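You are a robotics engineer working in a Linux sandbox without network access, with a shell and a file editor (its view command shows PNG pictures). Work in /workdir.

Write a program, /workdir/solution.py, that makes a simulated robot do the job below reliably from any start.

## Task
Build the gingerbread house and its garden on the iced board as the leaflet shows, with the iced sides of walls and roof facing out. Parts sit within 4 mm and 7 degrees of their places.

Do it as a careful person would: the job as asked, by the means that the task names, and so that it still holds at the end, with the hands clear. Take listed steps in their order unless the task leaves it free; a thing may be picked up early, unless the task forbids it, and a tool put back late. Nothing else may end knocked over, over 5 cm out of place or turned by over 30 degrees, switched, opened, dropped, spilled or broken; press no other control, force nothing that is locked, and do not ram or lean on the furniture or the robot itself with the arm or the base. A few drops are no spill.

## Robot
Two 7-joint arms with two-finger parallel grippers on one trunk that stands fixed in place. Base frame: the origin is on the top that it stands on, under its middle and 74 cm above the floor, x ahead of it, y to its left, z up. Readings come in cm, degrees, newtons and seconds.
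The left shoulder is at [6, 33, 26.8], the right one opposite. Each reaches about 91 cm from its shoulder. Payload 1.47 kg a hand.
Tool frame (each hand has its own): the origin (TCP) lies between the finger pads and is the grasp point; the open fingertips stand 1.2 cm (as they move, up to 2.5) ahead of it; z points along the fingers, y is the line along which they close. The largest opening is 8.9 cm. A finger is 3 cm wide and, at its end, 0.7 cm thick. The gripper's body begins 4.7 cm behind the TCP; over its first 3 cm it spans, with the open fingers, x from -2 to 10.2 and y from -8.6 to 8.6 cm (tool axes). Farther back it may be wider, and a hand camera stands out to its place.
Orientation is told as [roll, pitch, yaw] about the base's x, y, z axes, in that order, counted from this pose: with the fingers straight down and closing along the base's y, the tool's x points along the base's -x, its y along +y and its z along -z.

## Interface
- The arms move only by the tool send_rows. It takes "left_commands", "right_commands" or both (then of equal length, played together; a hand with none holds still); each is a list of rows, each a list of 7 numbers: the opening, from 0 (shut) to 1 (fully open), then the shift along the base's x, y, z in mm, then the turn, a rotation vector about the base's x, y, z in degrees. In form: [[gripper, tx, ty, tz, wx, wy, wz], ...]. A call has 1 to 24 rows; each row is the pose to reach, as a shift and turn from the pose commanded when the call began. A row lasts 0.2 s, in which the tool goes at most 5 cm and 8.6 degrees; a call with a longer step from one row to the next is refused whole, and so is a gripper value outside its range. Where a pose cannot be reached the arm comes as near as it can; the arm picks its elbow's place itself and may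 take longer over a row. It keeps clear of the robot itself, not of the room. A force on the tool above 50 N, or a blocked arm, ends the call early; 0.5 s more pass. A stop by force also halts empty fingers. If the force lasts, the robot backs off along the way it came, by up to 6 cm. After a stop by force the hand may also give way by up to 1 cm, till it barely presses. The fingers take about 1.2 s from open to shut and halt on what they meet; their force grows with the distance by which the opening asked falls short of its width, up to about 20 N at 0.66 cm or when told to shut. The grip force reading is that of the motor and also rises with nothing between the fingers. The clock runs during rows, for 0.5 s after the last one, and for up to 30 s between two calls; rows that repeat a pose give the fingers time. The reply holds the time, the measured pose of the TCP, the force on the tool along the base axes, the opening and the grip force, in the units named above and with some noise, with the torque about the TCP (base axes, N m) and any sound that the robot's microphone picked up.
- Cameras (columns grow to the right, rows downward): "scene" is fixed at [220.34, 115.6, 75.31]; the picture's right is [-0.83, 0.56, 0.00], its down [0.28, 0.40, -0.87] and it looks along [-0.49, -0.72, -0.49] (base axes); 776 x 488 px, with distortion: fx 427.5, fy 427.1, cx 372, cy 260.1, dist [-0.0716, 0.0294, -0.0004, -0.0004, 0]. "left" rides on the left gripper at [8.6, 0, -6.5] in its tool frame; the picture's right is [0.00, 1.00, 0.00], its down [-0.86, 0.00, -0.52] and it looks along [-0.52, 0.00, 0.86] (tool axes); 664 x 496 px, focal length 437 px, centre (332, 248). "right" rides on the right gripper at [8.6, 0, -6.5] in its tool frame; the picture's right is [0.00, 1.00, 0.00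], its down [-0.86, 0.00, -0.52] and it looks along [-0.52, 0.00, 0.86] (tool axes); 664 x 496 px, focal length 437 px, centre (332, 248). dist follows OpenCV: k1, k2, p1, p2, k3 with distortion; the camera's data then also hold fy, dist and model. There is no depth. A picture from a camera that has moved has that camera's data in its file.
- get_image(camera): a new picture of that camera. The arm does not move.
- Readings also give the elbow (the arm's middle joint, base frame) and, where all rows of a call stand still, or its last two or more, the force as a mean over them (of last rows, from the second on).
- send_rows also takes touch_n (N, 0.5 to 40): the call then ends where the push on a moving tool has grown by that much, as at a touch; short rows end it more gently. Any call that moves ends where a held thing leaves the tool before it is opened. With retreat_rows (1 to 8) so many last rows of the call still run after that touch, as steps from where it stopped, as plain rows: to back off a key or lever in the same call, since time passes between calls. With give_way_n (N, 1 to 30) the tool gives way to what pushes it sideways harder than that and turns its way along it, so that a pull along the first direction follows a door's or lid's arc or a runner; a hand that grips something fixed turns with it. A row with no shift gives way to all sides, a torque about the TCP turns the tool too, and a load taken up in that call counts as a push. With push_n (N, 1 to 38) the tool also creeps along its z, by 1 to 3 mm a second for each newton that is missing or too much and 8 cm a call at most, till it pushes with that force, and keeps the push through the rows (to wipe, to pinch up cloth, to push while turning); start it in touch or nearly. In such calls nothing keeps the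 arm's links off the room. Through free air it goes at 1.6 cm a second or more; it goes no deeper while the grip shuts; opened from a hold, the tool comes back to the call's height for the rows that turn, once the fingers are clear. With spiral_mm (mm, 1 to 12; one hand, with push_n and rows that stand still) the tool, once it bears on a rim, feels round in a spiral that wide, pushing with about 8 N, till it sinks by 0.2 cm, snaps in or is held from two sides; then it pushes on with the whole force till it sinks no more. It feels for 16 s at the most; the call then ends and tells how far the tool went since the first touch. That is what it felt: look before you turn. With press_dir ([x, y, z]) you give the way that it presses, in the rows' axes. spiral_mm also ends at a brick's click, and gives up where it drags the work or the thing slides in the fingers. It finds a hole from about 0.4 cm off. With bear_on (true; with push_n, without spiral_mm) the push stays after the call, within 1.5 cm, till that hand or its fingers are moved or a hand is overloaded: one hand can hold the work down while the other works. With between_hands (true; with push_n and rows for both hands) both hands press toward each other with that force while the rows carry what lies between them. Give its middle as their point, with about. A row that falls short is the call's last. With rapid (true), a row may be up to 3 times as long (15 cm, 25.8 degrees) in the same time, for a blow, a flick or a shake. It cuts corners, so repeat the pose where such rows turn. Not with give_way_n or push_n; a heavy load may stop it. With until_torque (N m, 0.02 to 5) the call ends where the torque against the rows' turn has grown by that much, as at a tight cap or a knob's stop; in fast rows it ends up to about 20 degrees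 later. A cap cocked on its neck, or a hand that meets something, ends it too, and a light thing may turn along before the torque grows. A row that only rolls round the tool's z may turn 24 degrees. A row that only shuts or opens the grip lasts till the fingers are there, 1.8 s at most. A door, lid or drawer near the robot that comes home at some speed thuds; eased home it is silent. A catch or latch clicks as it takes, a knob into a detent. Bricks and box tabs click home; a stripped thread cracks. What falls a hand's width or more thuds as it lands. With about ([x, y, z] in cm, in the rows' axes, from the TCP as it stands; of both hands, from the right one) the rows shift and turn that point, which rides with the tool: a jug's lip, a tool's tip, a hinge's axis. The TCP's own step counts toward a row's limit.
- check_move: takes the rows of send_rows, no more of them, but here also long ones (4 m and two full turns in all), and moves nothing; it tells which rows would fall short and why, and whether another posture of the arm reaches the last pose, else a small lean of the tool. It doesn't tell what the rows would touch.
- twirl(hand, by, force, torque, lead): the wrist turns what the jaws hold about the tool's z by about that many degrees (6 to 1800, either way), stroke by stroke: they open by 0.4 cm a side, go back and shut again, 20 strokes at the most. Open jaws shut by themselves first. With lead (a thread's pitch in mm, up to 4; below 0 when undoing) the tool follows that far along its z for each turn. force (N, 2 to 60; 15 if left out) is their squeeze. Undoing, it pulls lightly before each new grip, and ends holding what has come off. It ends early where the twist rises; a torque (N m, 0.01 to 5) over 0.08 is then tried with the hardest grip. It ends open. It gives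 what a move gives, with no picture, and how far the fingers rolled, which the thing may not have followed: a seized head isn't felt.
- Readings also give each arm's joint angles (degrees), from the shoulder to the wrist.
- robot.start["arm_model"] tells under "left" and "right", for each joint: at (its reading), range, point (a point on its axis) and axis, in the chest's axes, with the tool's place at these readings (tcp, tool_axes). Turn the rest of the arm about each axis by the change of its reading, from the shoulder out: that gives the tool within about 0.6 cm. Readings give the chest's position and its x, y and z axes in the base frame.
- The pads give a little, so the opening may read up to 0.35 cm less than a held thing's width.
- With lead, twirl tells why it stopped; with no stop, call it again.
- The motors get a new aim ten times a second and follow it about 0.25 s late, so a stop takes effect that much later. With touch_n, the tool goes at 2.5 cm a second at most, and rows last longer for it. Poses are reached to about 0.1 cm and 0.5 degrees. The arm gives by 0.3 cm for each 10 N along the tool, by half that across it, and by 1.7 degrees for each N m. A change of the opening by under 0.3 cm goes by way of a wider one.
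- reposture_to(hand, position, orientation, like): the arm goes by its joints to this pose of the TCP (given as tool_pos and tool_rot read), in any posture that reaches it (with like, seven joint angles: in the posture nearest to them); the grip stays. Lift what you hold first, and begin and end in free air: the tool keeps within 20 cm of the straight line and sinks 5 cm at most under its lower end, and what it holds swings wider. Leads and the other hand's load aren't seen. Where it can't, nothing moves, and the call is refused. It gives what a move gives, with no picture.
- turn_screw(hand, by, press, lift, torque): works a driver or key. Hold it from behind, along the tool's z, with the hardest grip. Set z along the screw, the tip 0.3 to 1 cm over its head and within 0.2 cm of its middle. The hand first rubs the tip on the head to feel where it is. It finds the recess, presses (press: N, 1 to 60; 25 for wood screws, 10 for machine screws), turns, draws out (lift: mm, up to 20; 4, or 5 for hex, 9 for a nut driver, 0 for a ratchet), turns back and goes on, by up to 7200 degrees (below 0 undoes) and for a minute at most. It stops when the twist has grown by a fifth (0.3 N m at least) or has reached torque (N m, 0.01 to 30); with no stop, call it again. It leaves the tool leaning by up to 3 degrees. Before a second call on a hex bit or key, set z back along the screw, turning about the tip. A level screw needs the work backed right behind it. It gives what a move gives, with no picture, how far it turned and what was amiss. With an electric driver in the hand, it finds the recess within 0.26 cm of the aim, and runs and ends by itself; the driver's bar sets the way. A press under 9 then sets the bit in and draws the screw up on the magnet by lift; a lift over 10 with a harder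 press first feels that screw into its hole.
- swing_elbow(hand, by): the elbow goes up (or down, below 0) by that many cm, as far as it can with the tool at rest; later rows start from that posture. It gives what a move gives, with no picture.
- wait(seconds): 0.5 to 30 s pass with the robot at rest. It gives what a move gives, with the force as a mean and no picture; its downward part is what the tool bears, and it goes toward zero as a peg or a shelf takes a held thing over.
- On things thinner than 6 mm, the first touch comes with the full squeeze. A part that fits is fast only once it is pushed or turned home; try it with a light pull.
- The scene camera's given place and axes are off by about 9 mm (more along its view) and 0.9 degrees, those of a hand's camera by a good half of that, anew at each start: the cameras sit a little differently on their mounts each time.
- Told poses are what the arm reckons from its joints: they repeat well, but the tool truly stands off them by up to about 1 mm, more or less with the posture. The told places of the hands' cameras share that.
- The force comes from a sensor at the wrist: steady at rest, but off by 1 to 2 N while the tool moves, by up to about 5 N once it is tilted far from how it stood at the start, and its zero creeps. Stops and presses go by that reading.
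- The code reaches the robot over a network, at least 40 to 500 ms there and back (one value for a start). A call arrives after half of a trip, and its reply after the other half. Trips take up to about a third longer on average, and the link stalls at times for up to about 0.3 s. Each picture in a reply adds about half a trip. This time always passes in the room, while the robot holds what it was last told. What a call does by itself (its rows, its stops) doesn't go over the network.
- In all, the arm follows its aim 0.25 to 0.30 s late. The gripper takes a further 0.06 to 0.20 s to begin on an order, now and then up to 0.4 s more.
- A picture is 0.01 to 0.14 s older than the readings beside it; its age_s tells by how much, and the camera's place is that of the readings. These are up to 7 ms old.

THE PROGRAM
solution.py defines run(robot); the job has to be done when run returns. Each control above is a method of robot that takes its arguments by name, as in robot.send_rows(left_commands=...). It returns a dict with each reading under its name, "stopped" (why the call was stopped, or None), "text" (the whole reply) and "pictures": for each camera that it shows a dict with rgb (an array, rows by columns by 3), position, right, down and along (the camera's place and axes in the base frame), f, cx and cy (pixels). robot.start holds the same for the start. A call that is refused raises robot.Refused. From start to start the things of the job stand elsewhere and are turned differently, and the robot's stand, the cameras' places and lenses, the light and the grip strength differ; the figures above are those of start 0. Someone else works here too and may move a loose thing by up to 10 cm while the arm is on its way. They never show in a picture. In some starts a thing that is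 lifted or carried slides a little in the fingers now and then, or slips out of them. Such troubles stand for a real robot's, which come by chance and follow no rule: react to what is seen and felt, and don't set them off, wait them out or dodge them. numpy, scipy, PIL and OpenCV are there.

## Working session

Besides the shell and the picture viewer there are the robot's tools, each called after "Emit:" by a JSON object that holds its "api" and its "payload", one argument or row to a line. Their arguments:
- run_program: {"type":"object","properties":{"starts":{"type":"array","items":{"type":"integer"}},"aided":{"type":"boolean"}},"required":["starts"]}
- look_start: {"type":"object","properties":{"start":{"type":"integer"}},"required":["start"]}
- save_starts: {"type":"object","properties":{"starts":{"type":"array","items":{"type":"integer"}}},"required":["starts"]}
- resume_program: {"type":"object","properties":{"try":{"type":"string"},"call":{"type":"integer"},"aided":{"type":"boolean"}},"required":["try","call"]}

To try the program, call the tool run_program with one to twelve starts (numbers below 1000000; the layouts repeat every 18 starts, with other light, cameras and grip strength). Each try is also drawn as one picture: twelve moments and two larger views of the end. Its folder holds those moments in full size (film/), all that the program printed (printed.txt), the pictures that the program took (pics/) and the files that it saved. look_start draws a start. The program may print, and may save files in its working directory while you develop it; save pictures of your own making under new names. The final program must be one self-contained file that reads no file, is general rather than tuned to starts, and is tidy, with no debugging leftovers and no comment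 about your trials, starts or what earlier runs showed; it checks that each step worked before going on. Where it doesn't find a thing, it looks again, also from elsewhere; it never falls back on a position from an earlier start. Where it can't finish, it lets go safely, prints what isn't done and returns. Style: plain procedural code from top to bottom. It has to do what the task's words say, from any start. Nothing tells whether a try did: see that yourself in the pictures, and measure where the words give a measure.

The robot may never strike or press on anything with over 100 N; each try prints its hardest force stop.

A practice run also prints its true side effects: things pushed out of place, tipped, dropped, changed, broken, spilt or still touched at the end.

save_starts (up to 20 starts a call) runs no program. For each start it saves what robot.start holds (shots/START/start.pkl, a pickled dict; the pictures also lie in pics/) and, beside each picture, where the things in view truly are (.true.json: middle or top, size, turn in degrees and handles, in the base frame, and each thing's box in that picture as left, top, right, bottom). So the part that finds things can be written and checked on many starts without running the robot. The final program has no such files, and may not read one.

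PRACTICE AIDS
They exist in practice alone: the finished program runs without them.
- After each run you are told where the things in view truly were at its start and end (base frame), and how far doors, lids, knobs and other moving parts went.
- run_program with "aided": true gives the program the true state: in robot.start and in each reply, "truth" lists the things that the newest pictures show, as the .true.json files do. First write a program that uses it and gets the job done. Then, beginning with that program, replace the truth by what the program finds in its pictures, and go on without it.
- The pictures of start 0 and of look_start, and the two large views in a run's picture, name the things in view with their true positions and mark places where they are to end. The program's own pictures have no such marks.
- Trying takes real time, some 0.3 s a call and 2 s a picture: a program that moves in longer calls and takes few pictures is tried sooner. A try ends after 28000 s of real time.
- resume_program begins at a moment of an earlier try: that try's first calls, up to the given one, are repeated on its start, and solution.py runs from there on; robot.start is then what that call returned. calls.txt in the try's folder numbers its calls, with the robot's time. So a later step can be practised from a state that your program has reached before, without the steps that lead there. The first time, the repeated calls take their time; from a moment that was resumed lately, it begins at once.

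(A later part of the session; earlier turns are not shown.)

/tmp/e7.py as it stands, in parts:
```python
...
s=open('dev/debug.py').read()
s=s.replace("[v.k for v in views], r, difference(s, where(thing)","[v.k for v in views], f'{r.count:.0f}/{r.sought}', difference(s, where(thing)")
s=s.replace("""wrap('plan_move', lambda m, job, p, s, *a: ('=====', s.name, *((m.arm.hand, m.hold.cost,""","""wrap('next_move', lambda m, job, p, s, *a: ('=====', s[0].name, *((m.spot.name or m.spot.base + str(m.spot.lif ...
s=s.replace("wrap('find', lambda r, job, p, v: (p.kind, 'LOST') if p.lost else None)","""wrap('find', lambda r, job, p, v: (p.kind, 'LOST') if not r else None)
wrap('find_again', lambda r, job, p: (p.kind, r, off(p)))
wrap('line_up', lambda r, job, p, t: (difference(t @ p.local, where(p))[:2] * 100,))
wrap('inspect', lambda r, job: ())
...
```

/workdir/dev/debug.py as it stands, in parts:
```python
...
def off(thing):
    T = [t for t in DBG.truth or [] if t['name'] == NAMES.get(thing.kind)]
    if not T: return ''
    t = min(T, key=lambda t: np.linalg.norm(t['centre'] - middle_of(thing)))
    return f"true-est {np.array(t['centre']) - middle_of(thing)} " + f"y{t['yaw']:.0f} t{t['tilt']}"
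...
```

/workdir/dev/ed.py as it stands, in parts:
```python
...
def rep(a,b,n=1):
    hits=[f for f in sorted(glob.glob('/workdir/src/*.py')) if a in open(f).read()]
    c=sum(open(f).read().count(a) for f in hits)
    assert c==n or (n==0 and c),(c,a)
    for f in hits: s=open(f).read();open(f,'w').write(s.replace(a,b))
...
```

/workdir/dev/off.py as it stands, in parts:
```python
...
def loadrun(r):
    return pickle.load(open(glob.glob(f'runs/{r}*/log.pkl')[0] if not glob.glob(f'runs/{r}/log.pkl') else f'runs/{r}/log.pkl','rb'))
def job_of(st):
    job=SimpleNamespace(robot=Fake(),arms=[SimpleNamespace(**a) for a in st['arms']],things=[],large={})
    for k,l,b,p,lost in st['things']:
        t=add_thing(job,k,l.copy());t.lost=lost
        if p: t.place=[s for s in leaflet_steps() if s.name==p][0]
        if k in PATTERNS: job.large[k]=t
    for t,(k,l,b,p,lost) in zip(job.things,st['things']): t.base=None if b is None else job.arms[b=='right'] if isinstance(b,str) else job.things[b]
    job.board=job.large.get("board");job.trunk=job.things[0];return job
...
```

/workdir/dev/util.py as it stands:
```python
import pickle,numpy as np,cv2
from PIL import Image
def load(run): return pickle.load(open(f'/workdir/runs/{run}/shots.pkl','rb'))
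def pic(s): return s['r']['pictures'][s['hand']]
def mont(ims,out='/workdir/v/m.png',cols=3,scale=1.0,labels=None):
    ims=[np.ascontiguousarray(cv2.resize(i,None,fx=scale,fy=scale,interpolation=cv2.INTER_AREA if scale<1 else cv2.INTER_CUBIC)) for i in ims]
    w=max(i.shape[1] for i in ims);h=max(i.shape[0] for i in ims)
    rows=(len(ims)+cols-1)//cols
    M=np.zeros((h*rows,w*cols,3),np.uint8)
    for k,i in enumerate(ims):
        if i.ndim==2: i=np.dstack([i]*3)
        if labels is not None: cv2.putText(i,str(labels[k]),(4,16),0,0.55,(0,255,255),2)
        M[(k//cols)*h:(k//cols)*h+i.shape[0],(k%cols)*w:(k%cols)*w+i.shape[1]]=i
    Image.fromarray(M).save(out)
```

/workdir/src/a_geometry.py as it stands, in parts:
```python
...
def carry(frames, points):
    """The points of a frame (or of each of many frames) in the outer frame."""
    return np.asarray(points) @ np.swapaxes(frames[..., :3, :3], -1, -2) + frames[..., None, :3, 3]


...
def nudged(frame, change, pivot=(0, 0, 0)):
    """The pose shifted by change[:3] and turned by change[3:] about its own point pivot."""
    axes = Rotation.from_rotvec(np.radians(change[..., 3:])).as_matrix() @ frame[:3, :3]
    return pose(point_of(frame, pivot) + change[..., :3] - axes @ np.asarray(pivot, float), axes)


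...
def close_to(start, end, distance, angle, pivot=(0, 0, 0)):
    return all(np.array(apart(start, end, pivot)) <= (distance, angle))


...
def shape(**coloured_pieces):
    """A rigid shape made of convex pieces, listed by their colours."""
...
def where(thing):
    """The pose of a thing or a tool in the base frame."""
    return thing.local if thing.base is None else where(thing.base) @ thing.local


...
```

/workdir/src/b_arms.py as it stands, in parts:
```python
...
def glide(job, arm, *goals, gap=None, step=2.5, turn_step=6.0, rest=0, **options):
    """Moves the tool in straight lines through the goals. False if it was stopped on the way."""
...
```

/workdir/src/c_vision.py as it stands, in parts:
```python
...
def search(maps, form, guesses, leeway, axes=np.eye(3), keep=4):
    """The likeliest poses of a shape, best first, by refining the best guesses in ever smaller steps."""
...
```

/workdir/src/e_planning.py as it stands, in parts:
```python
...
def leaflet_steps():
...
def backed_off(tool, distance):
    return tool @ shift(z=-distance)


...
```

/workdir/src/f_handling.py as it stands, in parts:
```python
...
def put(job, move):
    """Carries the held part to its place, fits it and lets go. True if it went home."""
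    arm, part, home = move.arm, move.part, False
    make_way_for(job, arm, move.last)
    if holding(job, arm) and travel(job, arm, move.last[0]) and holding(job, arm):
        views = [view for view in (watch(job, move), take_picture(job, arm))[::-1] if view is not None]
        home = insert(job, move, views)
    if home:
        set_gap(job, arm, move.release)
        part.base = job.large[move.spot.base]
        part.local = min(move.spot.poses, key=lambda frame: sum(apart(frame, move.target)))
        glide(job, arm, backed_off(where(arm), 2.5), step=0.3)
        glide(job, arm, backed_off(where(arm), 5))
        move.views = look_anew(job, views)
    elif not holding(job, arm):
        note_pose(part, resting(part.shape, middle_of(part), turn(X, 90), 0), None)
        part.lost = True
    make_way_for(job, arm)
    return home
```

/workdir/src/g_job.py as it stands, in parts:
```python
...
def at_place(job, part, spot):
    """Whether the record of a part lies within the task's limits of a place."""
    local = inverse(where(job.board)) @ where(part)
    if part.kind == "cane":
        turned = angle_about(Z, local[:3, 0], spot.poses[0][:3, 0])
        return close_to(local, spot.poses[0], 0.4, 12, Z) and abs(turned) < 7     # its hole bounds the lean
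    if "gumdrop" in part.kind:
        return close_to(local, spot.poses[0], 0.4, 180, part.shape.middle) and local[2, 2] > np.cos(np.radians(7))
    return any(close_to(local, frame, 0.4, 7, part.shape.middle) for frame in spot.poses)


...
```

```bash
cd /workdir && cat src/e_planning.py; cat dev/t63.py; cat dev/debug.py; cat dev/sum.sh
```

```text
# ---------------------------------------------------------------- planning a move

def either_way(frame, ways=2):
    return [frame @ turn(Z, yaw) for yaw in range(0, 360, 360 // ways)]


def place(name, kind, poses, lift=1.2, let_go=None, base="board"):
    """The poses that are right at a place, and those in which a part may be let go. A stopover has no name."""
    return SimpleNamespace(name=name, kind=kind, poses=poses, let_go=let_go or poses, lift=lift, base=base)


def roof_place(name, side):
    """The roof's lower edge rests in the gables' hooks; the ridge stays raised where a finger needs room."""
    seated = shift(0, 3.6, 11.8) @ turn(Z, 90 * side) @ turn(X, PITCH - 90) @ shift(0, -0.35, -7.75)
    raised_by = [seated @ shift(0, 0.35, 0.7 * np.sin(np.radians(angle))) @ turn(X, angle) @ shift(0, -0.35)
                 for angle in (1, 13)]
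    return place(name, "roof", [seated], 1.2, raised_by)


def leaflet_steps():
    sides = (("left", -1), ("right", 1))
    return [
        place("gable with the window", "back gable", [shift(0, 7.75, SLOT_FLOOR) @ turn(Z, 180)]),
        *[place(f"{name} wall", "wall", [shift(4.65 * side, 3.6, SLOT_FLOOR) @ turn(Z, 90 * side)])
          for name, side in sides],
        place("gable with the doorway", "front gable", [shift(0, -0.55, SLOT_FLOOR)]),
        place("door", "door", either_way(shift(1.8, -2.7, SLOT_FLOOR) @ turn(Z, 90))),
        *[roof_place(f"{name} roof", side) for name, side in sides],
        place("chimney", "chimney", either_way(shift(0, 3.6, 11.58))),
        *[place(f"{name} tree foot", "tree foot", either_way(shift(9.5 * side, -4.4, SLOT_FLOOR)))
          for name, side in sides],
        *[place(f"{name} tree tip", "tree tip", either_way(shift(9.5 * side, -4.4, 1.85) @ turn(Z, 90)), 4.75)
          for name, side in sides],
        *[place(f"{name} candy cane", "cane", [shift(10.2 * side, 5.6, SLOT_FLOOR) @ turn(Z, 90 - 90 * side)])
          for name, side in sides],
        *[place(f"gumdrop {k + 1}", colour + " gumdrop", either_way(shift(3.6 * k - 5.4, -7.7, SLOT_FLOOR), 6))
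          for k, colour in enumerate(("orange", "purple", "purple", "orange"))],
    ]


def holds(closing, width, points, leans, depths, cost=0.0, ahead=-Z):
    """Ways to hold a part: the tool's pose in the part's frame, the width between the fingers and a cost.

    The fingers close along an axis, lean about it from pointing ahead, and reach past a point by a depth.
    Earlier entries of the lists are the better ones.
    """
    result = []
    for (a, point), (b, lean), (c, depth) in product(enumerate(points), enumerate(leans), enumerate(depths)):
        for angle, flip in product({lean, -lean}, (1, -1)):
            along = spin(closing, angle) @ ahead
            axes = np.transpose([np.cross(flip * closing, along), flip * closing, along])
            result.append(SimpleNamespace(tool=pose(point + (depth - fingertip(width)) * along, axes), width=width,
                                          cost=cost + 0.5 * (a + b + c)))
    return result


def hook_holds():
    """A cane by the flat of its hook, across the hook, or end to end."""
    result = holds(Y, 0.96, [(0.7, 0, 7.0)], UPRIGHT, [1.6]) + holds(X, 2.98, [(1.03, 0, 6.2)], [90], [0.38], 1.0)
    for slant, width in ((12, 8.1), (3, 8.0), (21, 8.0)):
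        across, _, along = spin(Y, slant).T
        result += holds(along, width, [(0.49, 0, 4.04) + x * across for x in (0, 0.7, -0.7)], [90], [0.38], 1.5, across)
    return result


@lru_cache(maxsize=None)
def shaft_holds(roll):
    """A cane across its shaft with the fingers' ends or corners, closing at an angle to the plane of its hook."""
    result = []
    for lean, heights, cost in ((90, (4.2, 3.2, 2.1, 1.0), 0), (75, (4.2, 3.2), 0.2), (60, (3.8, 2.6), 0.6),
                                (45, (3.2, 2.0), 1.0)):
        depth = (0.38 - 1.5 * np.cos(np.radians(lean))) / np.sin(np.radians(lean))
        result += holds(spin(Z, roll) @ X, 0.96, [(0, 0, z) for z in heights], [lean], [depth], cost)
    return result


def gumdrop_holds():
    """From its tip, at a slant at which the fingers clear the ground whether it lies or stands, or from its side."""
    slants = ((0, 2.0, 0.6, 0), (45, 0.9, -0.5, 2), (30, 0.1, -1.2, 2), (60, 1.46, -0.06, 2))
    result = [hold for closing, (lean, height, depth, cost) in product(ring(1, count=12)[:6], slants)
              for hold in holds(closing, 1.8, [(0, 0, height)], [lean], [depth], cost)]
    return (result + holds(X, 1.8, [(0, 0, z) for z in (1.3, 0.5, 2.1)], [90], [0.5], 2)
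            + [hold for side in (Y, -Y) for hold in holds(Z, 2.9, [(x, 0, 1.45) for x in (0, 0.9, -0.9)],
                                                          [0], [0.6], 3, side)])


UPRIGHT = (0, 15, 30)
HOLDS = {
    "back gable": holds(Y, 0.7, [(0, 0, 10)], UPRIGHT, [2.0]),
    "front gable": holds(Y, 0.7, [(0, 0, 10)], UPRIGHT, [2.0]),
    "wall": holds(Y, 0.7, [(0, 0, 5.2)], UPRIGHT, [1.8]),
    "roof": holds(Y, 0.7, [(0, 0, 7.0)], UPRIGHT, [2.0, 1.3]),
    "door": holds(Y, 0.7, [(x, 0, 4.2) for x in (0, 0.6, -0.6)], UPRIGHT, [1.1]),
    "tree foot": holds(Y, 0.6, [(0, 0, 4.0)], UPRIGHT, [1.5]),
    "tree tip": holds(Y, 0.6, [(2.05, 0, 3.2), (-2.05, 0, 3.2)], [0], [1.5]),
    "chimney": holds(Y, 2.56, [(0, 0, 3.2)], (0, 20, 40, 60, 80), [1.2, 0.5])
    + holds(X, 3.76, [(0, 0, 3.2)], (0, 20, 40, 60, 80), [1.2, 0.5], 0.3)
    + holds(X, 3.6, [(0, 0, 1.5)], (120, 135), [0.4, 0], 3),
    "cane": hook_holds(),
}
HOLDS["purple gumdrop"] = HOLDS["orange gumdrop"] = gumdrop_holds()


def backed_off(tool, distance):
    return tool @ shift(z=-distance)


def room_for_hand(job, part, tool, width):
    """How wide the fingers can open round a part, and the room that the hand has there, open or shut."""
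    def room_at(gap, tools):
        balls = carry_balls(np.array(tools), hand_balls(round(gap, 1)))
        if (balls[:, 2] - balls[:, 3]).min() < 0.03:
            return -1.0
        return clearance(balls, things_but(job, part), table=False, enough=0.6)

    shut = room_at(width, [tool])
    for extra in (1.4, 0.9, 0.5):
        gap = min(width + extra, FULL_GAP)
        room = min(shut, room_at(gap, [tool, backed_off(tool, 2.5)])) if shut > -0.2 else shut
        if room >= min(shut, 0.2):
            break
    return gap, room


def reach(job, arm, tools, near):
    """Postures in which an arm goes straight through the poses, or None."""
    postures = [best_posture(job, arm, tools[0], near, with_other=False)]
    for tool in tools[1:]:
        options = postures_for(arm, tool)
        if postures[-1] is None or not len(options):
            return None
        changes = np.abs(options - postures[-1]).max(1)
        postures.append(options[np.argmin(changes)])
        if changes.min() > 30 or arm_clearance(job, arm, postures[-1:], []) < 0.7:
            return None
    return postures


def hover_height(job, part, target, least):
    """How far above its target a part hangs clear of everything."""
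    for height in np.arange(least + 1, 13):
        if clearance(part_balls(part, shift(z=height) @ target), things_but(job, part)) > 0.9:
            break
    return height


def ways_to_take(job, part):
    """The holds that a part offers where it is, each with the fingers' opening and the room round them."""
    if in_hand(part):
        return [(SimpleNamespace(tool=inverse(part.local), width=part.base.held_width, cost=0.0), None, 0.6)]
    offered, up = HOLDS[part.kind], where(part)[2, :3]
    if part.kind == "cane":
        offered = offered + shaft_holds(0 if up[2] > 0.9 else round(angle_about(Z, Y, up) / 15) * 15 % 180)
    ways = [(hold, *room_for_hand(job, part, where(part) @ hold.tool, hold.width))
            for hold in offered if (where(part) @ hold.tool)[2, 2] < -0.3]
    return [way for way in ways if way[2] > 0.03]


def plan_move(job, part, spot):
    """The best way for one hand to take a part and bring it to a place, or None."""
    base, options = where(job.large[spot.base]), []
    strays = [thing for thing in things_but(job, part) if thing.kind in HOLDS and not (thing.place and spot.name)]
    targets = [(frame, hover_height(job, part, base @ frame, spot.lift)) for frame in spot.let_go
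               if clearance(part_balls(part, base @ frame), strays, table=False) > 0.2]
    for (hold, gap, room), (target, hover) in product(ways_to_take(job, part), targets):
        release, room_there = room_for_hand(job, part, base @ target @ hold.tool, hold.width)
        cost = (hold.cost + 2 * sum(hold is failed for failed in part.failed_holds) + 3 * (1.2 - room - room_there)
                + min(apart(target, one)[1] for one in spot.poses) / 5)
        if room_there > 0.03:
            options.append(dict(cost=cost, hold=hold, gap=gap, release=release, target=target, hover=hover))
    best, arms = None, [part.base] if in_hand(part) else job.arms
    for option, arm in product(sorted(options, key=lambda option: option["cost"]), arms):
        if best is not None and option["cost"] + 1 > best.total:
            break
        taking, placing = where(part) @ option["hold"].tool, base @ option["target"] @ option["hold"].tool
        first = [arm.posture] * 2 if in_hand(part) else reach(job, arm, [backed_off(taking, 6), taking], arm.posture)
        last = first and reach(job, arm, [shift(z=option["hover"] + 3) @ placing, placing], first[0])
        if last:
            total = option["cost"] + awkwardness(arm, [first[1], last[1]]).sum() / 2
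            if best is None or total < best.total:
                best = SimpleNamespace(**option, total=total, arm=arm, part=part, spot=spot, first=first, last=last)
    return best


def stands(part):
    """Places where a part can stand upright for a new grip."""
    if part.kind == "cane":
        return [place(None, part.kind, either_way(shift(x, y, SLOT_FLOOR), 12), base=deck)
                for deck, holes in CANE_HOLES.items() for x, y, _ in holes]
    slots = [(rack, spot) for rack, parts in PACKED.items() for kind, *spot in parts if kind == part.kind]
    return [place(None, part.kind, either_way(pose(spot), 8 if spot[2] == DECK else 2), DECK - spot[2], base=rack)
            for rack, spot in slots or FREE_SPOTS]


def lay_bys(part):
    """Places on the racks where a part can lie for a new grip."""
    lying = [shift(z=part.shape.high[1]) @ turn(X, side) @ pose(-part.shape.middle) for side in (90, -90)]
    return [place(None, part.kind, [way @ side for way in either_way(pose(spot), 8) for side in lying], 0, base=rack)
            for rack, spot in FREE_SPOTS]


def resting_places(part):
    return lay_bys(part) if part.kind == "cane" else stands(part)


def first_move(job, part, spots):
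    return next(filter(None, (plan_move(job, part, spot) for spot in spots)), None)


def leading_to(job, part, spots, goals):
    """The places, cut down to those poses from which the part can go on to one of the goals."""
    for spot in spots:
        known, poses = (part.base, part.local), []
        for frame in spot.poses:
            part.base, part.local = job.large[spot.base], frame
            poses += [frame] * bool(first_move(job, part, goals))
        part.base, part.local = known
        if poses:
            yield place(spot.name, spot.kind, poses, spot.lift, base=spot.base)


def plan_way(job, part, goals):
    """The first move of a way to one of the goals, with up to two changes of grip; None if there is none."""
    move = first_move(job, part, goals)
    if move is None:
        upright = list(leading_to(job, part, stands(part), goals))
        move = first_move(job, part, upright) or first_move(job, part, leading_to(job, part, lay_bys(part), upright))
    return move
exec(open('dev/off.py').read())
import re
rows=[]
for f in sorted(glob.glob('runs/0[23][0-9]_start*/log.txt')):
    r=f.split('/')[1]
    if r[:3] not in('029','032','033','036','037'): continue
    D=None
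    for l in open(f):
        m=re.search(r'next_move.* gap (\S+) (\S+)',l)
        if m: rel=m.group(2);miss=0
        m=re.search(r'stop send_rows (\w+) (\[[^]]*\]) (\[[^]]*\]) (\S+) (\S+)',l)
        if m: F=np.array(eval(m.group(3)));sq=m.group(5)
        m=re.search(r'push_home (\w+) \[([^]]*)\]',l)
        if m: ph=np.array(m.group(2).split(),float);miss+=m.group(1)=='False'
        m=re.search(r'seen_at (\w+ gable) \[(\d+), \d+\] (\d+)/(\d+) \[([^]]*)\]',l)
        if m and rel:
            D=D or loadrun(r);k=int(m.group(2));L=D['log'][k];a=L['state']['arms'][L['hand']=='right'];T=a['local']
            d=np.array(m.group(5).split(),float);y=T[:3,1]
            rows.append((abs(d[:3]@y),f"{r:12s} {m.group(1)[:5]} {L['hand']:5s} y{y[:2]} zlean {np.degrees(np.arccos(-T[2,2])):.0f} rel {rel} Fy {F@y:+.1f} Fz {F[2]:+.1f} sq {sq} off {ph@y:+.2f} z{ph[2]:+.2f} miss {miss} lean {d[:3]@y:+.2f} q{np.round(a['posture'])}"));rel=None
rows.sort(reverse=True)
for _,x in rows[:14]+rows[14::3]: print(x)
print(len(rows))


# ======== debug add-on
import pickle, time, traceback, sys
np.set_printoptions(precision=2, suppress=True, linewidth=200)
DBG = SimpleNamespace(job=None, t=0, truth=None, log=[], out=[], t0=time.time(), n=0, skip=False, failed=[], legs=[], cpu=0)
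NAMES = {'back gable':'gable with window','front gable':'gable with doorway','wall':'side wall cookie','roof':'roof cookie','door':'red door cookie','chimney':'chimney cookie','tree foot':'tree cookie with a foot','tree tip':'tree cookie with a tip','cane':'candy cane','board':'iced board','purple gumdrop':'gumdrop','orange gumdrop':'gumdrop'}
def say(*a):
    DBG.out.append(f"[{DBG.n} {DBG.t:.0f}s/{time.time()-DBG.t0:.0f} p{len(DBG.log)-1}] " + ' '.join(f'{x:.2f}' if isinstance(x, (float, np.floating)) else str(x) for x in a))
def off(thing):
    T = [t for t in DBG.truth or [] if t['name'] == NAMES.get(thing.kind)]
    if not T: return ''
    t = min(T, key=lambda t: np.linalg.norm(t['centre'] - middle_of(thing)))
    return f"true-est {np.array(t['centre']) - middle_of(thing)} " + f"y{t['yaw']:.0f} t{t['tilt']}"
def state(job):
    idx = lambda b: None if b is None else b.hand if hasattr(b, 'hand') else [k for k, t in enumerate(job.things) if t is b][0]
    return dict(things=[(t.kind, t.local.copy(), idx(t.base), t.place and t.place.name, t.lost) for t in job.things], arms=[dict(vars(a)) for a in job.arms])
def wrap(name, show):
    f = globals()[name]
    def g(*a, **k):
        t = time.process_time(); r = f(*a, **k); t = time.process_time() - t
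        m = show(r, *a, **k)
        if m is not None: say(name, *m, *([f'cpu {t:.1f}'] if t > 1 else []))
        return r
    globals()[name] = g
_fit = fit
def fit(job, views, thing, *a, **k):
    s = where(thing); r = _fit(job, views, thing, *a, **k); who = sys._getframe(1).f_code.co_name
    if who not in ('calibrate', 'pin_down', 'measure_hold', 'fit_in_hole'): say('  fit', who, thing.kind, [v.k for v in views], f'{r.count:.0f}/{r.sought}', difference(s, where(thing), thing.shape.middle), off(thing))
    return r
_tp = take_picture
def take_picture(job, arm):
    v = _tp(job, arm); v.k = len(DBG.log); DBG.job = job
    p = dict(DBG.pic); p['rgb'] = cv2.imencode('.jpg', p['rgb'][..., ::-1], [cv2.IMWRITE_JPEG_QUALITY, 97, cv2.IMWRITE_JPEG_SAMPLING_FACTOR, cv2.IMWRITE_JPEG_SAMPLING_FACTOR_444])[1]
    DBG.log.append(dict(name=sys._getframe(1).f_code.co_name, hand=arm.hand, pic=p, truth=DBG.truth, state=state(job), n=DBG.n))
    return v
wrap('locate', lambda r, views, p, near=None: None if near is not None else (r[0], r[1][:2, 3], angle_about(Z, X, r[1][:3, 0])))
wrap('calibrate', lambda r, job, arm, v: (arm.hand, r, difference(np.eye(4), arm.mount_error), off(job.board)))
wrap('travel', lambda r, job, arm, q: None if r else ('FAILED', arm.hand, arm.posture, q))
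wrap('look_at', lambda r, job, arm, spot, *a: None if r else ('NO VIEW', arm.hand, spot))
wrap('pin_down', lambda r, job, v, p: (p.kind, r, middle_of(p), where(p)[2, :3], off(p)))
wrap('next_move', lambda m, job, p, s, *a: ('=====', s[0].name, *((m.spot.name or m.spot.base + str(m.spot.lift), m.arm.hand, 'w', m.hold.width, m.hold.cost, m.cost, m.total, 'gap', m.gap, m.release, 'hover', m.hover) if m else ['NONE'])))
wrap('take', lambda r, job, m: (r, m.arm.squeeze, off(m.part)))
wrap('push_home', lambda r, job, m, tool: (r, difference(tool @ m.part.local, where(m.part))[:3]))
wrap('sits_right', lambda r, job, p, s, v: (r, off(p)))
wrap('still_there', lambda r, job, v, p: None if r else (r, off(p)))
wrap('reach_round', lambda r, job, m: None if r else (r, off(m.part)))
wrap('find', lambda r, job, p, v: (p.kind, 'LOST') if not r else None)
wrap('find_again', lambda r, job, p: (p.kind, r, off(p)))
wrap('line_up', lambda r, job, a, t, p, w: (w @ difference(t, where(a), p)[:3] * 100,))
wrap('fit_in_hole', lambda r, job, v, p: ([x.k for x in v], f'{r.count:.0f}/{r.sought}', where(p)[2, :2] * 57.3, angle_about(Z, X, where(p)[:3, 0]), off(p)))
wrap('meets_side', lambda r, job, a: (r,))
wrap('inspect', lambda r, job: ())
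wrap('holding', lambda r, job, a: None if r else (r, a.gap, a.squeeze))
_ag = agreement
def agreement(job, views, things, *a):
    r = _ag(job, views, things, *a); who = sys._getframe(1).f_code.co_name
    if who != 'fit': say('  agree', who, things[0].kind, [v.k for v in views], f'{r.count:.0f}/{r.sought}')
    return r
_grip = grip
def grip(job, move):
    n = DBG.n; DBG.goes = []; r = _grip(job, move); arm = move.arm; say('  grip', r, 'calls', DBG.n - n, arm.gap, arm.asked_gap, arm.squeeze, '|', *DBG.goes); return r
_sg = set_gap
def set_gap(job, arm, gap):
    f, closing = arm.force, gap < arm.asked_gap; _sg(job, arm, gap); p = (arm.force - f) @ where(arm)[:3, 1]
    if closing and sys._getframe(1).f_code.co_name == 'grip': DBG.goes.append(f'{arm.squeeze:.0f}' + (f'({p:+.1f})' if abs(p) > .4 else '') + (' recentred' if abs(p) > .9 and gap < .9 and gap > .55 else '') + (' LATCH' if arm.squeeze > 9 and arm.gap < .9 else ''))
_mh = measure_hold
def measure_hold(job, views, part):
    s = part.local; r = _mh(job, views, part); r = [_ag(job, [v], [part]) for v in views]; say('  hold', [v.k for v in views], *[f'{x.count:.0f}/{x.sought}' for x in r], difference(s, part.local)[[0, 2, 4]], off(part)); return r
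_fill = fill
def fill(job, spot):
    if DBG.skip and spot.kind in ('roof', 'chimney') or spot.name in DBG.failed: return True
    r = _fill(job, spot); say('FILL', spot.name, r)
    if not r: print('FAILED', spot.name); DBG.skip = True; DBG.failed.append(spot.name)
    return True
wrap('put', lambda r, job, m: (r, off(m.part)))
_run = run
def run(robot):
    def spy(name):
        f = getattr(robot, name)
        def g(**k):
            DBG.n += 1
            if name == 'reposture_to' and DBG.job: DBG.legs.append(dict(n=DBG.n, k=len(DBG.log) - 1, hand=k['hand'], like=k['like'], q=[a.posture for a in DBG.job.arms], gap=[a.gap for a in DBG.job.arms], t0=DBG.t + min(time.process_time() - DBG.cpu, 30), end=None))
            try: r = f(**k)
            except robot.Refused as e: say('REFUSED', name, str(e)[:150]); raise
            DBG.t = r.get('time_s', DBG.t + min(time.process_time() - DBG.cpu, 30)); DBG.cpu = time.process_time(); T = r.get('truth')
            if T: DBG.truth = T['things'] if isinstance(T, dict) else T
            if name == 'get_image': DBG.pic = r['pictures'][k['camera']]
            h = k.get('hand') or ('left' if 'left_commands' in k else 'right')
            extra = [l for l in r['text'].split('\n') if 'sound' in l.lower() or 'heard' in l.lower() or 'leant' in l]
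            if r.get('stopped') or extra: say('    stop', name, h, r.get(h + '_tool_pos'), r.get(h + '_wrist_force'), r.get(h + '_finger_gap'), r.get(h + '_grasp_force'), str(r.get('stopped')).split(';')[0].replace('the force on the tool changed by as much as was asked', 'touch')[:140], extra or '')
            if name == 'reposture_to':
                if DBG.job: DBG.legs[-1].update(end=r[h + '_joint angles'], t1=DBG.t, stopped=r.get('stopped'))
                dq = np.abs(np.array(r[h + '_joint angles']) - k['like']).max()
                if dq > 15: say('    posture off', h, dq)
            return r
        setattr(robot, name, g)
    for n in ('send_rows', 'reposture_to', 'get_image', 'wait'): spy(n)
    try: _run(robot)
    except Exception: say(traceback.format_exc()); print(traceback.format_exc()[-600:])
    say('END'); print(DBG.out[-1])
    open('log.txt', 'w').write('\n'.join(DBG.out) + '\n')
    pickle.dump(dict(legs=DBG.legs, log=DBG.log, end=DBG.job and state(DBG.job)), open('log.pkl', 'wb'))
#!/bin/bash
# sum.sh RUN.. : one line per step with its troubles
for r in "$@"; do echo "== $r"; python3 - $r <<'Q'
import sys,re,collections
c=collections.Counter();out=[]
for l in open(f'/workdir/runs/{sys.argv[1]}/log.txt'):
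    for key,pat in dict(miss='push_home False',moves='=====',none='NONE',gone='still_there False',reach='reach_round False',nogrip='grip False',slip='holding False|left the tool',nopin='pin_down .* False',lost='LOST',travel='travel FAILED',refused='REFUSED',noview='NO VIEW',unput='put False',wrong='sits_right False',blocked='blocked',thud='thud',crash='crash',trace='Traceback',recentre='recentred',LATCH='LATCH',off='posture off',leant='leant',side='meets_side',FORCE='passed its limit').items():
        if re.search(pat,l): c[key]+=1
    m=re.search(r'^\[(\d+).*FILL (.*) (True|False)',l)
    if m:
        if c['moves']==1: del c['moves']
        if c or m[3]=='False': out.append(f"{m[2]}@{m[1]}{'' if m[3]=='True' else ' FAILED'}: "+' '.join(f'{k}{v}' for k,v in c.items()))
        c.clear()
if c: out.append('end: '+' '.join(f'{k}{v}' for k,v in c.items()))
print(' | '.join(out))
Q
done
```

```bash
cd /workdir && cat dev/ed.py && python3 - <<'P'
exec(open('dev/ed.py').read())
rep('''    return any(close_to(local, frame, 0.4, 7, part.shape.middle) for frame in spot.poses)
''','''    corners = part.shape.corners
    return any(close_to(local, frame, 0.4, 7, part.shape.middle)
               and (carry(local, corners) - carry(frame, corners))[:, 2].max() < 0.4 for frame in spot.poses)
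''')
rep('''        glide(job, arm, backed_off(where(arm), 2.5), step=0.3)
        glide(job, arm, backed_off(where(arm), 5))
''','''        glide(job, arm, backed_off(where(arm), 4), step=0.3)
        glide(job, arm, backed_off(where(arm), 3.5))
''')
P
grep -h "seen_at" runs/03[367]_start*/log.txt | grep -v "in_hole" | awk '{ $1="";$2="";$3=""; print}' | python3 -c "
import sys,re,numpy as np,collections
D=collections.defaultdict(list)
for l in sys.stdin:
    m=re.search(r'seen_at (.*?) \[\d[^]]*\] (\d+)/(\d+) \[([^]]*)\]',l)
    if m: D[m[1]].append(np.array(m[4].split(),float))
np.set_printoptions(precision=2,suppress=True)
for k,v in D.items():
    v=np.array(v);print(k,len(v),'z max',v[:,2].max().round(2),'tilt max',np.linalg.norm(v[:,3:5],axis=1).max().round(1),'p95',np.percentile(np.linalg.norm(v[:,3:5],axis=1),95).round(1),'dist max',np.linalg.norm(v[:,:3],axis=1).max().round(2))
"; cat dev/off.py
```

```text
import glob
def rep(a,b,n=1):
    hits=[f for f in sorted(glob.glob('/workdir/src/*.py')) if a in open(f).read()]
    c=sum(open(f).read().count(a) for f in hits)
    assert c==n or (n==0 and c),(c,a)
    for f in hits: s=open(f).read();open(f,'w').write(s.replace(a,b))
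def func(name,new):
    import re
    for f in sorted(glob.glob('/workdir/src/*.py')):
        s=open(f).read();m=re.search(r'^def '+name+r'\(.*?(?=\n\n\n|\n?\Z)',s,re.S|re.M)
        if m:
            new=new.strip('\n');open(f,'w').write(s[:m.start()]+new+s[m.end()+(0 if new else 3):]);return
    raise KeyError(name)
back gable 25 z max 0.21 tilt max 3.9 p95 3.7 dist max 0.3
wall 46 z max 0.01 tilt max 0.9 p95 0.6 dist max 0.14
front gable 29 z max 0.42 tilt max 7.3 p95 6.6 dist max 0.79
door 23 z max -0.01 tilt max 2.3 p95 2.1 dist max 0.17
roof 50 z max 0.05 tilt max 9.1 p95 2.1 dist max 0.63
chimney 23 z max 0.06 tilt max 1.8 p95 1.2 dist max 0.14
tree foot 46 z max 0.07 tilt max 1.2 p95 1.1 dist max 0.1
tree tip 46 z max 0.02 tilt max 1.2 p95 0.6 dist max 0.14
orange gumdrop 44 z max 0.06 tilt max 0.3 p95 0.3 dist max 0.09
purple gumdrop 46 z max 0.06 tilt max 0.9 p95 0.7 dist max 0.13
import sys,time; sys.path.insert(0,'dev')
from util import *
import glob
for f in sorted(glob.glob('src/*.py')): exec(open(f).read())
np.set_printoptions(precision=2,suppress=True,linewidth=170)
class Fake:
    def get_image(self,camera): return dict(pictures={camera:self.p})
def mkjob(d):
    job=SimpleNamespace(robot=Fake(),arms=[load_arm(d,h) for h in('left','right')],things=[]);note_readings(job,d);return job
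def mkview(job,l):
    p=dict(l['pic']);p['rgb']=cv2.imdecode(p['rgb'],1);job.robot.p=p
    arm=job.arms[l['hand']=='right'];arm.gap=l['gap'];arm.local=l['tool'];arm.posture=l['q']
    v=take_picture(job,arm);v.name=l['name'];return v
def yaw(T): return angle_about(Z,X,T[:3,0])
def draw(job,v,things=None,sc=1,crop=None):
    im=cv2.resize(v.rgb.astype(np.uint8),None,fx=sc,fy=sc,interpolation=cv2.INTER_CUBIC)
    for t in things or job.things:
        if t.kind in('trunk','clutter','room'):continue
        P=carry(where(t),next(edges_of(v,t,3.5)))
        P=P[~hidden(v.eye,P,things_but(job,t)+v.hands)]
        for q in (project(v,P)+.5)*sc-.5:
            if abs(q).max()<5000: cv2.circle(im,tuple(np.round(q).astype(int).tolist()),1 if sc>1 else 0,(0,0,255),-1)
    if crop:
        q=((project(v,point_of(where(things[0]),things[0].shape.middle)))*sc).astype(int);q=np.clip(q,crop,np.array(im.shape[1::-1])-crop)
        im=im[q[1]-crop:q[1]+crop,q[0]-crop:q[0]+crop]
    return im
def loadrun(r):
    return pickle.load(open(glob.glob(f'runs/{r}*/log.pkl')[0] if not glob.glob(f'runs/{r}/log.pkl') else f'runs/{r}/log.pkl','rb'))
def job_of(st):
    job=SimpleNamespace(robot=Fake(),arms=[SimpleNamespace(**a) for a in st['arms']],things=[],large={})
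    for k,l,b,p,lost in st['things']:
        t=add_thing(job,k,l.copy());t.lost=lost
        if p: t.place=[s for s in leaflet_steps() if s.name==p][0]
        if k in PATTERNS: job.large[k]=t
    for t,(k,l,b,p,lost) in zip(job.things,st['things']): t.base=None if b is None else job.arms[b=='right'] if isinstance(b,str) else job.things[b]
    job.board=job.large.get("board");job.trunk=job.things[0];return job
def at(D,k):
    l=D['log'][k];job=job_of(l['state']);p=dict(l['pic']);p['rgb']=cv2.imdecode(p['rgb'],1)[...,::-1].copy();job.robot.p=p
    if 'cast' not in D:
        for a in job.arms: note_cast(a,[SimpleNamespace(arm=a,rgb=cv2.imdecode(x['pic']['rgb'],1)[...,::-1]) for x in [x for x in D['log'] if x['hand']==a.hand][:2]])
        D['cast']=[a.cast for a in job.arms]
    for a,c in zip(job.arms,D['cast']): a.cast=c
    v=take_picture(job,job.arms[l['hand']=='right']);v.truth=l['truth'];v.name=l['name'];return job,v
```

```bash
cd /workdir && cat src/c_vision.py | sed -n 150,450p
```

```text
# ---------------------------------------------------------------- fitting shapes to pictures

def edges_near(view, points, normals, inside, reach):
    """Looks along each normal for the place where the map `inside` falls off.

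    Gives a mask of the points for which there is one, and the pixels of the edges.
    """
    steps = np.arange(-reach - 3, reach + 3.01, 0.5)
    start, rows = project(view, points), np.arange(len(points))
    lines = start[:, None] + normals[:, None] * steps[:, None]
    values = cv2.blur(sample(inside, lines), (3, 1))
    fall = values[:, :-12] + values[:, 3:-9] - values[:, 9:-3] - values[:, 12:]
    rough = np.argmax(fall * (1 - 0.5 * (steps[6:-6] / reach) ** 2), axis=1)
    shades = cv2.GaussianBlur(sample(np.float32(view.rgb), lines), (9, 1), 1.5)
    change = np.linalg.norm(np.gradient(shades, axis=1), axis=2)
    peak = rough + 2 + np.argmax(change[rows[:, None], rough[:, None] + np.arange(2, 11)], axis=1)
    before, at, after = (change[rows, peak + k] for k in (-1, 0, 1))
    fine = steps[peak] + np.clip(0.25 * (after - before) / np.maximum(2 * at - before - after, 1e-3), -0.5, 0.5)
    found = (fall[rows, rough] > 0.6) & in_picture(view, lines).all(1)
    return found, start + normals * fine[:, None]


def outline(view, form, frame, spacing):
    """Points of a shape on its outline in a view, with outward normals in the picture and colours."""
    points, normals, colours = [np.zeros((0, 3))], [np.zeros((0, 2))], []
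    for piece in form.pieces:
        pixels = project(view, carry(frame, piece.corners))
        order = cv2.convexHull(pixels.astype(np.float32), returnPoints=False)[:, 0]
        order = np.r_[order, order[0]]
        sides = np.diff(pixels[order], axis=0)
        way = np.r_[0, np.cumsum(np.linalg.norm(sides, axis=1))]
        marks = np.arange(1, way[-1], max(spacing, way[-1] / 250))
        points.append(np.transpose([np.interp(marks, way, column) for column in piece.corners[order].T]))
        normals.append(unit(sides[np.searchsorted(way, marks) - 1][:, ::-1] * (1, -1)))
        colours += [piece.colour] * len(marks)
    points, normals = np.vstack(points), np.vstack(normals)
    beside = carry(frame, points) + 0.1 * normals @ view.eye[:3, :2].T
    beyond = beside + 20 * unit(beside - view.eye[:3, 3])
    colours, free = np.array(colours), ~hidden(view.eye, beside, [SimpleNamespace(shape=form, base=None, local=frame)])
    for colour in set(colours):
        alike = SimpleNamespace(pieces=[piece for piece in form.pieces if piece.colour == colour])
        free &= (colours != colour) | ~hidden(view.eye, beyond, [SimpleNamespace(shape=alike, base=None, local=frame)])
    return points[free], normals[free], colours[free]


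def rims(holes, slots=()):
    """Points on the rims of holes and slots, with their outward directions."""
    points, outward = [], []
    for x, y, diameter in holes:
        points += list(ring(diameter / 2, DECK, 16) + (x, y, 0))
        outward += list(ring(1, count=16))
    for (x, y, *size), (across, along), side in product(slots, ((X, Y), (Y, X)), (-1, 1)):
        half = np.r_[size, 0] / 2
        for way in np.linspace(0.22 - half @ along, half @ along - 0.22, int(3 + 2 * half @ along)):
            points.append((x, y, DECK) + side * across * half + way * along)
            outward.append(side * across)
    return np.array(points), np.array(outward)


RIMS = {"board": (*rims(HOLES, SLOTS), "ink"), "garden rack": (*rims(CANE_HOLES["garden rack"]), "hole")}


def edges_of(view, thing, spacing):
    """The outline of a thing and the rims cut in it. The board's iced outline is too uneven to count."""
    frame = where(thing)
    edges = [] if thing.kind == "board" else [outline(view, thing.shape, frame, spacing)]
    if thing.kind in RIMS:
        points, outward, colour = RIMS[thing.kind]
        along = project(view, carry(frame, points + 0.01 * np.cross(outward, Z))) - project(view, carry(frame, points))
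        edges.append((points, unit(along[:, ::-1] * (1, -1)), np.full(len(points), colour)))
    return map(np.concatenate, zip(*edges))


def lookalikes(job, thing):
    """The things against which a baked part has no outline, among them the insides of the board's slots."""
    baked = [one for one in job.things if one.shape.pieces[0].colour in ("brown", "orange")]
    if all(one is not thing for one in baked):
        return []
    return [one for one in baked if one is not thing] + [SimpleNamespace(shape=CUTS, base=job.board, local=np.eye(4))]


def edge_marks(job, view, thing, reach):
    """The edges of a thing that a view shows near where its record has them.

    A close view counts as if it were taken from farther away, as the camera's place is not exact.
    """
    zoom = 1 if thing.kind in DECKS else np.clip(24 / np.linalg.norm(middle_of(thing) - view.eye[:3, 3]), 1, 2.5)
    points, normals, colours = edges_of(view, thing, 3.5 * zoom)
    placed, reach = carry(where(thing), points), round(reach * zoom)
    visible = in_picture(view, project(view, placed), reach + 3)
    column, row = (project(view, placed) + 3 * normals)[visible].round().astype(int).T
    white_on_white = (colours[visible] == "white") & view.whites[row, column]
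    visible[visible] = ~(white_on_white | silhouettes(view, lookalikes(job, thing), 3)[row, column])
    visible[visible] = ~hidden(view.eye, placed[visible], things_but(job, thing), 0.12)
    visible[visible] = ~hidden(view.eye, placed[visible], view.hands, 0.12)
    found, pixels = np.zeros(len(points), bool), np.zeros((len(points), 2))
    for colour in set(colours[visible]):
        these = visible & (colours == colour)
        found[these], pixels[these] = edges_near(view, placed[these], normals[these], colour_map(view, colour), reach)
    return SimpleNamespace(view=view, points=placed[found], pixels=pixels[found], normals=normals[found] / zoom,
                           sought=visible.sum())


def misses(marks, motion=np.eye(4), eye=None):
    """By how many pixels the model's edges, after a motion, lie outside the ones that were seen."""
    return ((project(marks.view, carry(motion, marks.points), eye) - marks.pixels) * marks.normals).sum(1)


def agreement(job, views, things, within=1.8):
    """How many of the edge points in sight lie where the records have them, out of how many, and their share."""
    seen = [edge_marks(job, view, thing, within + 1.2) for view in views for thing in things]
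    count = sum((1 / (1 + (misses(marks) / within) ** 4)).sum() for marks in seen)
    sought = sum(marks.sought for marks in seen)
    return SimpleNamespace(count=count, sought=sought, share=count / max(sought, 15))


def fit(job, views, thing, leeway, reaches=(8, 5, 3), riders=(), axes=np.eye(3), pivot=None):
    """Moves the record of a thing onto its edges in the views, and tells how well they agree.

    The leeway is how far it may be off along and about the given axes. Riders move with it.
    Each view may show it a little fatter or thinner than it is.
    """
    start, pivot = where(thing), thing.shape.middle if pivot is None else pivot

    def moved(x):
        change = x[:6] * leeway
        return nudged(start, np.r_[axes @ change[:3], axes @ change[3:]], pivot)

    def residuals(x, seen, undo):
        motion = moved(x) @ undo
        return np.concatenate([misses(marks, motion) + 0.4 * x[6 + k] for k, marks in seen])

    x = np.zeros(6 + len(views))
    for reach in reaches:
        seen = [(k, edge_marks(job, view, one, reach)) for k, view in enumerate(views) for one in (thing, *riders)]
        x = solve(residuals, x, reach / 4, seen, inverse(where(thing)))
        note_pose(thing, moved(x), thing.base)
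    return agreement(job, views, (thing, *riders))


def solve(residuals, x, scale, *arguments):
    """Least squares that discounts outliers and holds each unknown to about one unit."""
    for _ in range(6):
        now = residuals(x, *arguments)
        slopes = np.transpose([(residuals(x + 1e-3 * step, *arguments) - now) / 1e-3 for step in np.eye(len(x))])
        weighted = slopes.T / (scale ** 2 + now ** 2)
        x = x - np.linalg.solve(weighted @ slopes + np.eye(len(x)), weighted @ now + x)
    return x


def evidence(job, views, part):
    """For each view and colour of a part: from -1 to 1, how much each pixel speaks for the part being there."""
    maps = []
    for view in views:
        others = [thing for thing in things_but(job, part) if thing.kind not in DECKS]
        free = ~silhouettes(view, others + lookalikes(job, part) + view.hands, 3)
        for colour in sorted(set(part.shape.facets.colours)):
            filled = morph(colour_map(view, colour), cv2.MORPH_CLOSE, 5)
            maps.append((view, colour, np.float32((2 * filled - 1) * free)))
    return maps


def likeness(maps, form, frames):
    """For many poses of a shape: how much of its colours the views show where it would be."""
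    facet, scores = form.facets, 0.0
    for view, colour, image in maps:
        these = facet.colours == colour
        points = carry(frames, facet.points[these])
        normals = facet.normals[these] @ np.swapaxes(frames[:, :3, :3], 1, 2)
        facing = np.maximum((unit(view.eye[:3, 3] - points) * normals).sum(2), 0)
        scores += (sample(image, project(view, points)) * facing).sum(1)
    return 4 * scores / len(facet.points) / len(maps) * len(set(facet.colours))


def search(maps, form, guesses, leeway, axes=np.eye(3), keep=4):
    """The likeliest poses of a shape, best first, by refining the best guesses in ever smaller steps."""
    guesses, random, found = np.array(guesses), np.random.default_rng(0), []
    scores = np.concatenate([likeness(maps, form, some) for some in np.array_split(guesses, len(guesses) // 300 + 1)])
    for _ in range(min(keep, len(guesses))):
        best = guesses[np.argmax(scores)]
        scores[(guesses[:, :3, :3] * best[:3, :3]).sum((1, 2)) > 2.6] -= 1
        for scale in 0.8 ** np.arange(12):
            changes = random.normal(size=(50, 6)) * leeway * scale
            changes[0] = 0
            changes = np.c_[changes[:, :3] @ axes.T, changes[:, 3:] @ axes.T]
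            tried = likeness(maps, form, nudged(best, changes, form.middle))
            best = nudged(best, changes[np.argsort(-tried)[:4]].mean(0), form.middle)
        found.append((likeness(maps, form, best[None])[0], best))
    return sorted(found, key=lambda entry: -entry[0])


def calibrate(job, arm, views):
    """Finds how a hand's camera really sits, from views of the board with the wrist turned."""
    start_board, start_error = where(job.board), arm.mount_error

    def unpack(x):
        return (nudged(start_board, x[:6] * (1, 1, 0.01, 0.02, 0.02, 3)),
                start_error @ nudged(np.eye(4), x[6:12] * (0.5, 0.5, 0.5, 1, 1, 1)))

    def residuals(x, seen, undo):
        board, error = unpack(x)
        return np.concatenate([misses(marks, board @ back, marks.view.told @ error) + 0.3 * x[12]
                               for marks, back in zip(seen, undo)])

    seen, undo = [], []
    for view in views:
        job.board.local = locate([view], board_pattern(), start_board)[1]
        if fit(job, [view], job.board, (1, 1, 0.5, 1, 1, 3), (6, 4, 3)).share > 0.5:
            seen.append(edge_marks(job, view, job.board, 3))
            undo.append(inverse(job.board.local))
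    job.board.local = start_board
    if len(seen) < 3:
        return False
    x = np.zeros(13)
    for scale in (10, 1):
        x = solve(residuals, x, scale, seen, undo)
    job.board.local, arm.mount_error = unpack(x)
    return np.median(np.abs(residuals(x, seen, undo))) < 0.7


# ---------------------------------------------------------------- finding the large things

PLAN_CORNER, PLAN_SIZE, PLAN_SCALE = np.array([-20, -100]), (120, 200), 2.5


def plan_view(views, colour, height):
    """A colour's map as seen from straight above at a height: rows along x, columns along y."""
    cells = np.indices((np.array(PLAN_SIZE) * PLAN_SCALE).astype(int)).transpose(1, 2, 0) / PLAN_SCALE + PLAN_CORNER
    points = np.dstack([cells, np.full(cells.shape[:2], height)])
    total, weight = 0.0, 1e-3
    for view in views:
        pixels, free = project(view, points), np.float32(~silhouettes(view, view.hands, 25))
        total = total + sample(blur(colour_map(view, colour), 1.5) * free, pixels)
        weight = weight + sample(free, pixels)
    return total / weight


def locate(views, pattern, near=None):
    """The score and the pose on the table at which a pattern matches the views best.

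    A pattern is a list of layers: a colour, a height, spots that have the colour, spots that don't.
    """
    plans = [blur(plan_view(views, colour, height), 0.8) for colour, height, _, _ in pattern]
    radius = int(max(np.linalg.norm(np.r_[have, lack], axis=1).max() for _, _, have, lack in pattern) * PLAN_SCALE) + 2
    yaws = np.arange(0, 360, 4) if near is None else angle_about(Z, X, near[:3, 0]) + np.arange(-4, 5, 2)
    best = (-np.inf, None)
    for yaw in yaws:
        score = 0.0
        for plan, (_, _, have, lack) in zip(plans, pattern):
            kernel = np.zeros((2 * radius + 1,) * 2, np.float32)
            for spots, sign in ((have, 1), (lack, -1)):
                cells = np.round(spots @ spin(Z, yaw)[:2, :2].T * PLAN_SCALE).astype(int) + radius
                np.add.at(kernel, tuple(cells.T), sign / len(spots) / len(pattern))
            score = score + cv2.filter2D(plan, -1, kernel, borderType=cv2.BORDER_CONSTANT)
        if score.max() > best[0]:
            cell = np.array(np.unravel_index(score.argmax(), score.shape))
            best = (score.max(), shift(*(cell / PLAN_SCALE + PLAN_CORNER)) @ turn(Z, yaw))
    return best


def patch(x, y, width, depth, spacing=0.4):
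    return np.array(list(product(np.linspace(x - width / 2, x + width / 2, int(width / spacing) + 2),
                                 np.linspace(y - depth / 2, y + depth / 2, int(depth / spacing) + 2))))


def surround(x, y, width, depth, by):
    spots = patch(0, 0, width + 2 * by, depth + 2 * by)
    return spots[(np.abs(spots) > (width / 2, depth / 2)).any(1)] + (x, y)


def board_pattern():
    cuts = SLOTS + [(x, y, 0.85 * diameter, 0.85 * diameter) for x, y, diameter in HOLES]
    return [("ink", DECK, np.vstack([patch(x, y, w - 0.3, d - 0.3) for x, y, w, d in cuts]),
             np.vstack([surround(x, y, w + 1, d + 1, 1.2) for x, y, w, d in cuts]))]


def rack_pattern(kind):
    width, depth, _ = SHAPES[kind].high - SHAPES[kind].low
    packed = [(SHAPES[part], x, y) for part, x, y, _ in PACKED[kind]]
    layers = [("wood", DECK, surround(0, 0, width - 6, depth - 6, 2.7), surround(0, 0, width + 1, depth + 1, 1.5))]
    for colour in sorted({form.pieces[0].colour for form, _, _ in packed} & {"brown", "green", "purple"}):
        cuts = [(x, y, form.high[0], form.high[1]) for form, x, y in packed if form.pieces[0].colour == colour]
        layers.append((colour, 3.2, np.vstack([patch(*cut) for cut in cuts]), patch(0, 0, width, depth, 1.0)))
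    return layers


def leaflet_pattern():
    """The title and the rows of drawings, by their height on the sheet, their middles and their width."""
    rows = [(4.5, (-16.2, -2.5, 11.9), 2.5), (13.5, (-16, 0, 8.2, 16.2), 2.0), (22, (-7.3, 0.3, 8, 16), 2.0),
            (28.4, (-14, -6, 2, 7), 6.0)]
    layers = []
    for height, middles, width in rows:
        _, y, z = point_of(LEAFLET_SHEET, (0, 0, height))
        blanks = (14, 17, 19) if height > 27 else (-10, 5.5, 18.5) if height < 9 else (-20.3, -12, -4, 4, 12)
        layers.append(("ink", z, np.vstack([patch(x, y, width, 0.5) for x in middles]),
                       np.vstack([patch(x, y, 0.8, 1.0) for x in blanks])))
    return layers


PATTERNS = {"leaflet": (leaflet_pattern(), 0.3), "board": (board_pattern(), 0.2),
            "house rack": (rack_pattern("house rack"), 0.45), "garden rack": (rack_pattern("garden rack"), 0.5)}
```

```bash
cd /workdir && cat > dev/t70.py <<'P'
exec(open('dev/off.py').read())
import re
steps={s.kind:s for s in leaflet_steps()}
rows=[]
for f in sorted(glob.glob('runs/03[2367]_start*/log.txt')):
    r=f.split('/')[1];D=None
    for l in open(f):
        m=re.search(r'fit seen_at (.*?) \[(\d+)[^]]*\] (\d+)/(\d+) \[([^]]*)\]',l)
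        if m and 'gumdrop' not in m[1]:
            D=D or loadrun(r);job=job_of(D['log'][int(m[2])]['state'])
            P=[t for t in job.things if t.kind==m[1] and t.base is job.board and t.place is None] or [t for t in job.things if t.kind==m[1] and t.base is job.board]
            if not P: continue
            p=P[0];d=np.array(m[5].split(),float);T=nudged(where(p),d,p.shape.middle)
            up=(carry(T,p.shape.corners)-carry(where(p),p.shape.corners))[:,2].max()
            rows.append((up,r,m[1],m[2],m[3]+'/'+m[4],d))
rows.sort(key=lambda x:-x[0])
for x in rows[:22]: print(f'{x[0]:.2f}',*x[1:])
print(len(rows))
P
OMP_NUM_THREADS=1 python3 dev/t70.py
```

```text
1.10 037_start74 front gable 244 106/142 [0.54 0.4  0.42 5.15 5.17 0.33]
1.08 037_start74 front gable 55 217/270 [-0.04  0.24  0.39  5.6   0.56 -0.12]
1.07 037_start74 front gable 248 102/139 [0.52 0.37 0.39 5.12 5.26 0.26]
0.89 037_start74 front gable 57 145/190 [-0.13  0.38  0.23  5.37  0.85  0.73]
0.85 037_start74 roof 75 62/185 [ 0.25 -0.14 -0.04  0.3  -9.09 -2.87]
0.33 037_start74 back gable 248 40/82 [-0.19  0.01  0.19 -0.91 -3.75 -2.29]
0.33 037_start74 back gable 244 37/84 [-0.17 -0.01  0.21 -0.7  -3.83 -1.93]
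0.20 033_start60 front gable 78 135/176 [-0.01 -0.03  0.12 -0.59  0.3  -0.09]
0.18 037_start86 roof 73 90/98 [ 0.09  0.01  0.05 -0.08 -1.26  1.63]
0.16 033_start56 roof 215 24/37 [ 0.5  -0.01 -0.07 -0.08 -2.32  1.02]
0.15 037_start86 front gable 57 242/276 [ 0.04  0.    0.03  0.97 -0.72 -0.47]
0.13 033_start56 roof 217 109/128 [ 0.52 -0.08  0.02 -0.22 -0.97 -0.26]
0.12 032_start31 chimney 106 54/61 [-0.02 -0.19  0.08 -0.39 -1.02  0.05]
0.12 037_start84 front gable 49 194/219 [ 0.01 -0.01  0.03  0.77 -0.48  0.41]
0.12 037_start79 front gable 57 218/242 [ 0.01 -0.01  0.02  0.77 -0.36 -0.07]
0.11 036_start81 front gable 49 121/157 [-0.29 -0.    0.02  0.61 -3.96  0.05]
0.11 032_start18 front gable 71 186/219 [-0.   -0.02  0.03  0.66 -0.11  0.15]
0.11 032_start19 front gable 57 192/211 [0.02 0.01 0.03 0.63 0.03 0.01]
0.10 032_start39 tree foot 92 186/200 [-0.   -0.01  0.07 -0.71 -0.46 -0.69]
0.10 032_start27 roof 65 51/112 [ 0.04 -0.08  0.05  0.65  0.16 -0.72]
0.10 032_start18 chimney 104 57/63 [-0.   -0.01  0.04 -1.41 -0.64  0.14]
0.10 036_start75 tree foot 152 192/203 [ 0.02  0.02  0.07 -0.62  0.14  0.45]
386
```

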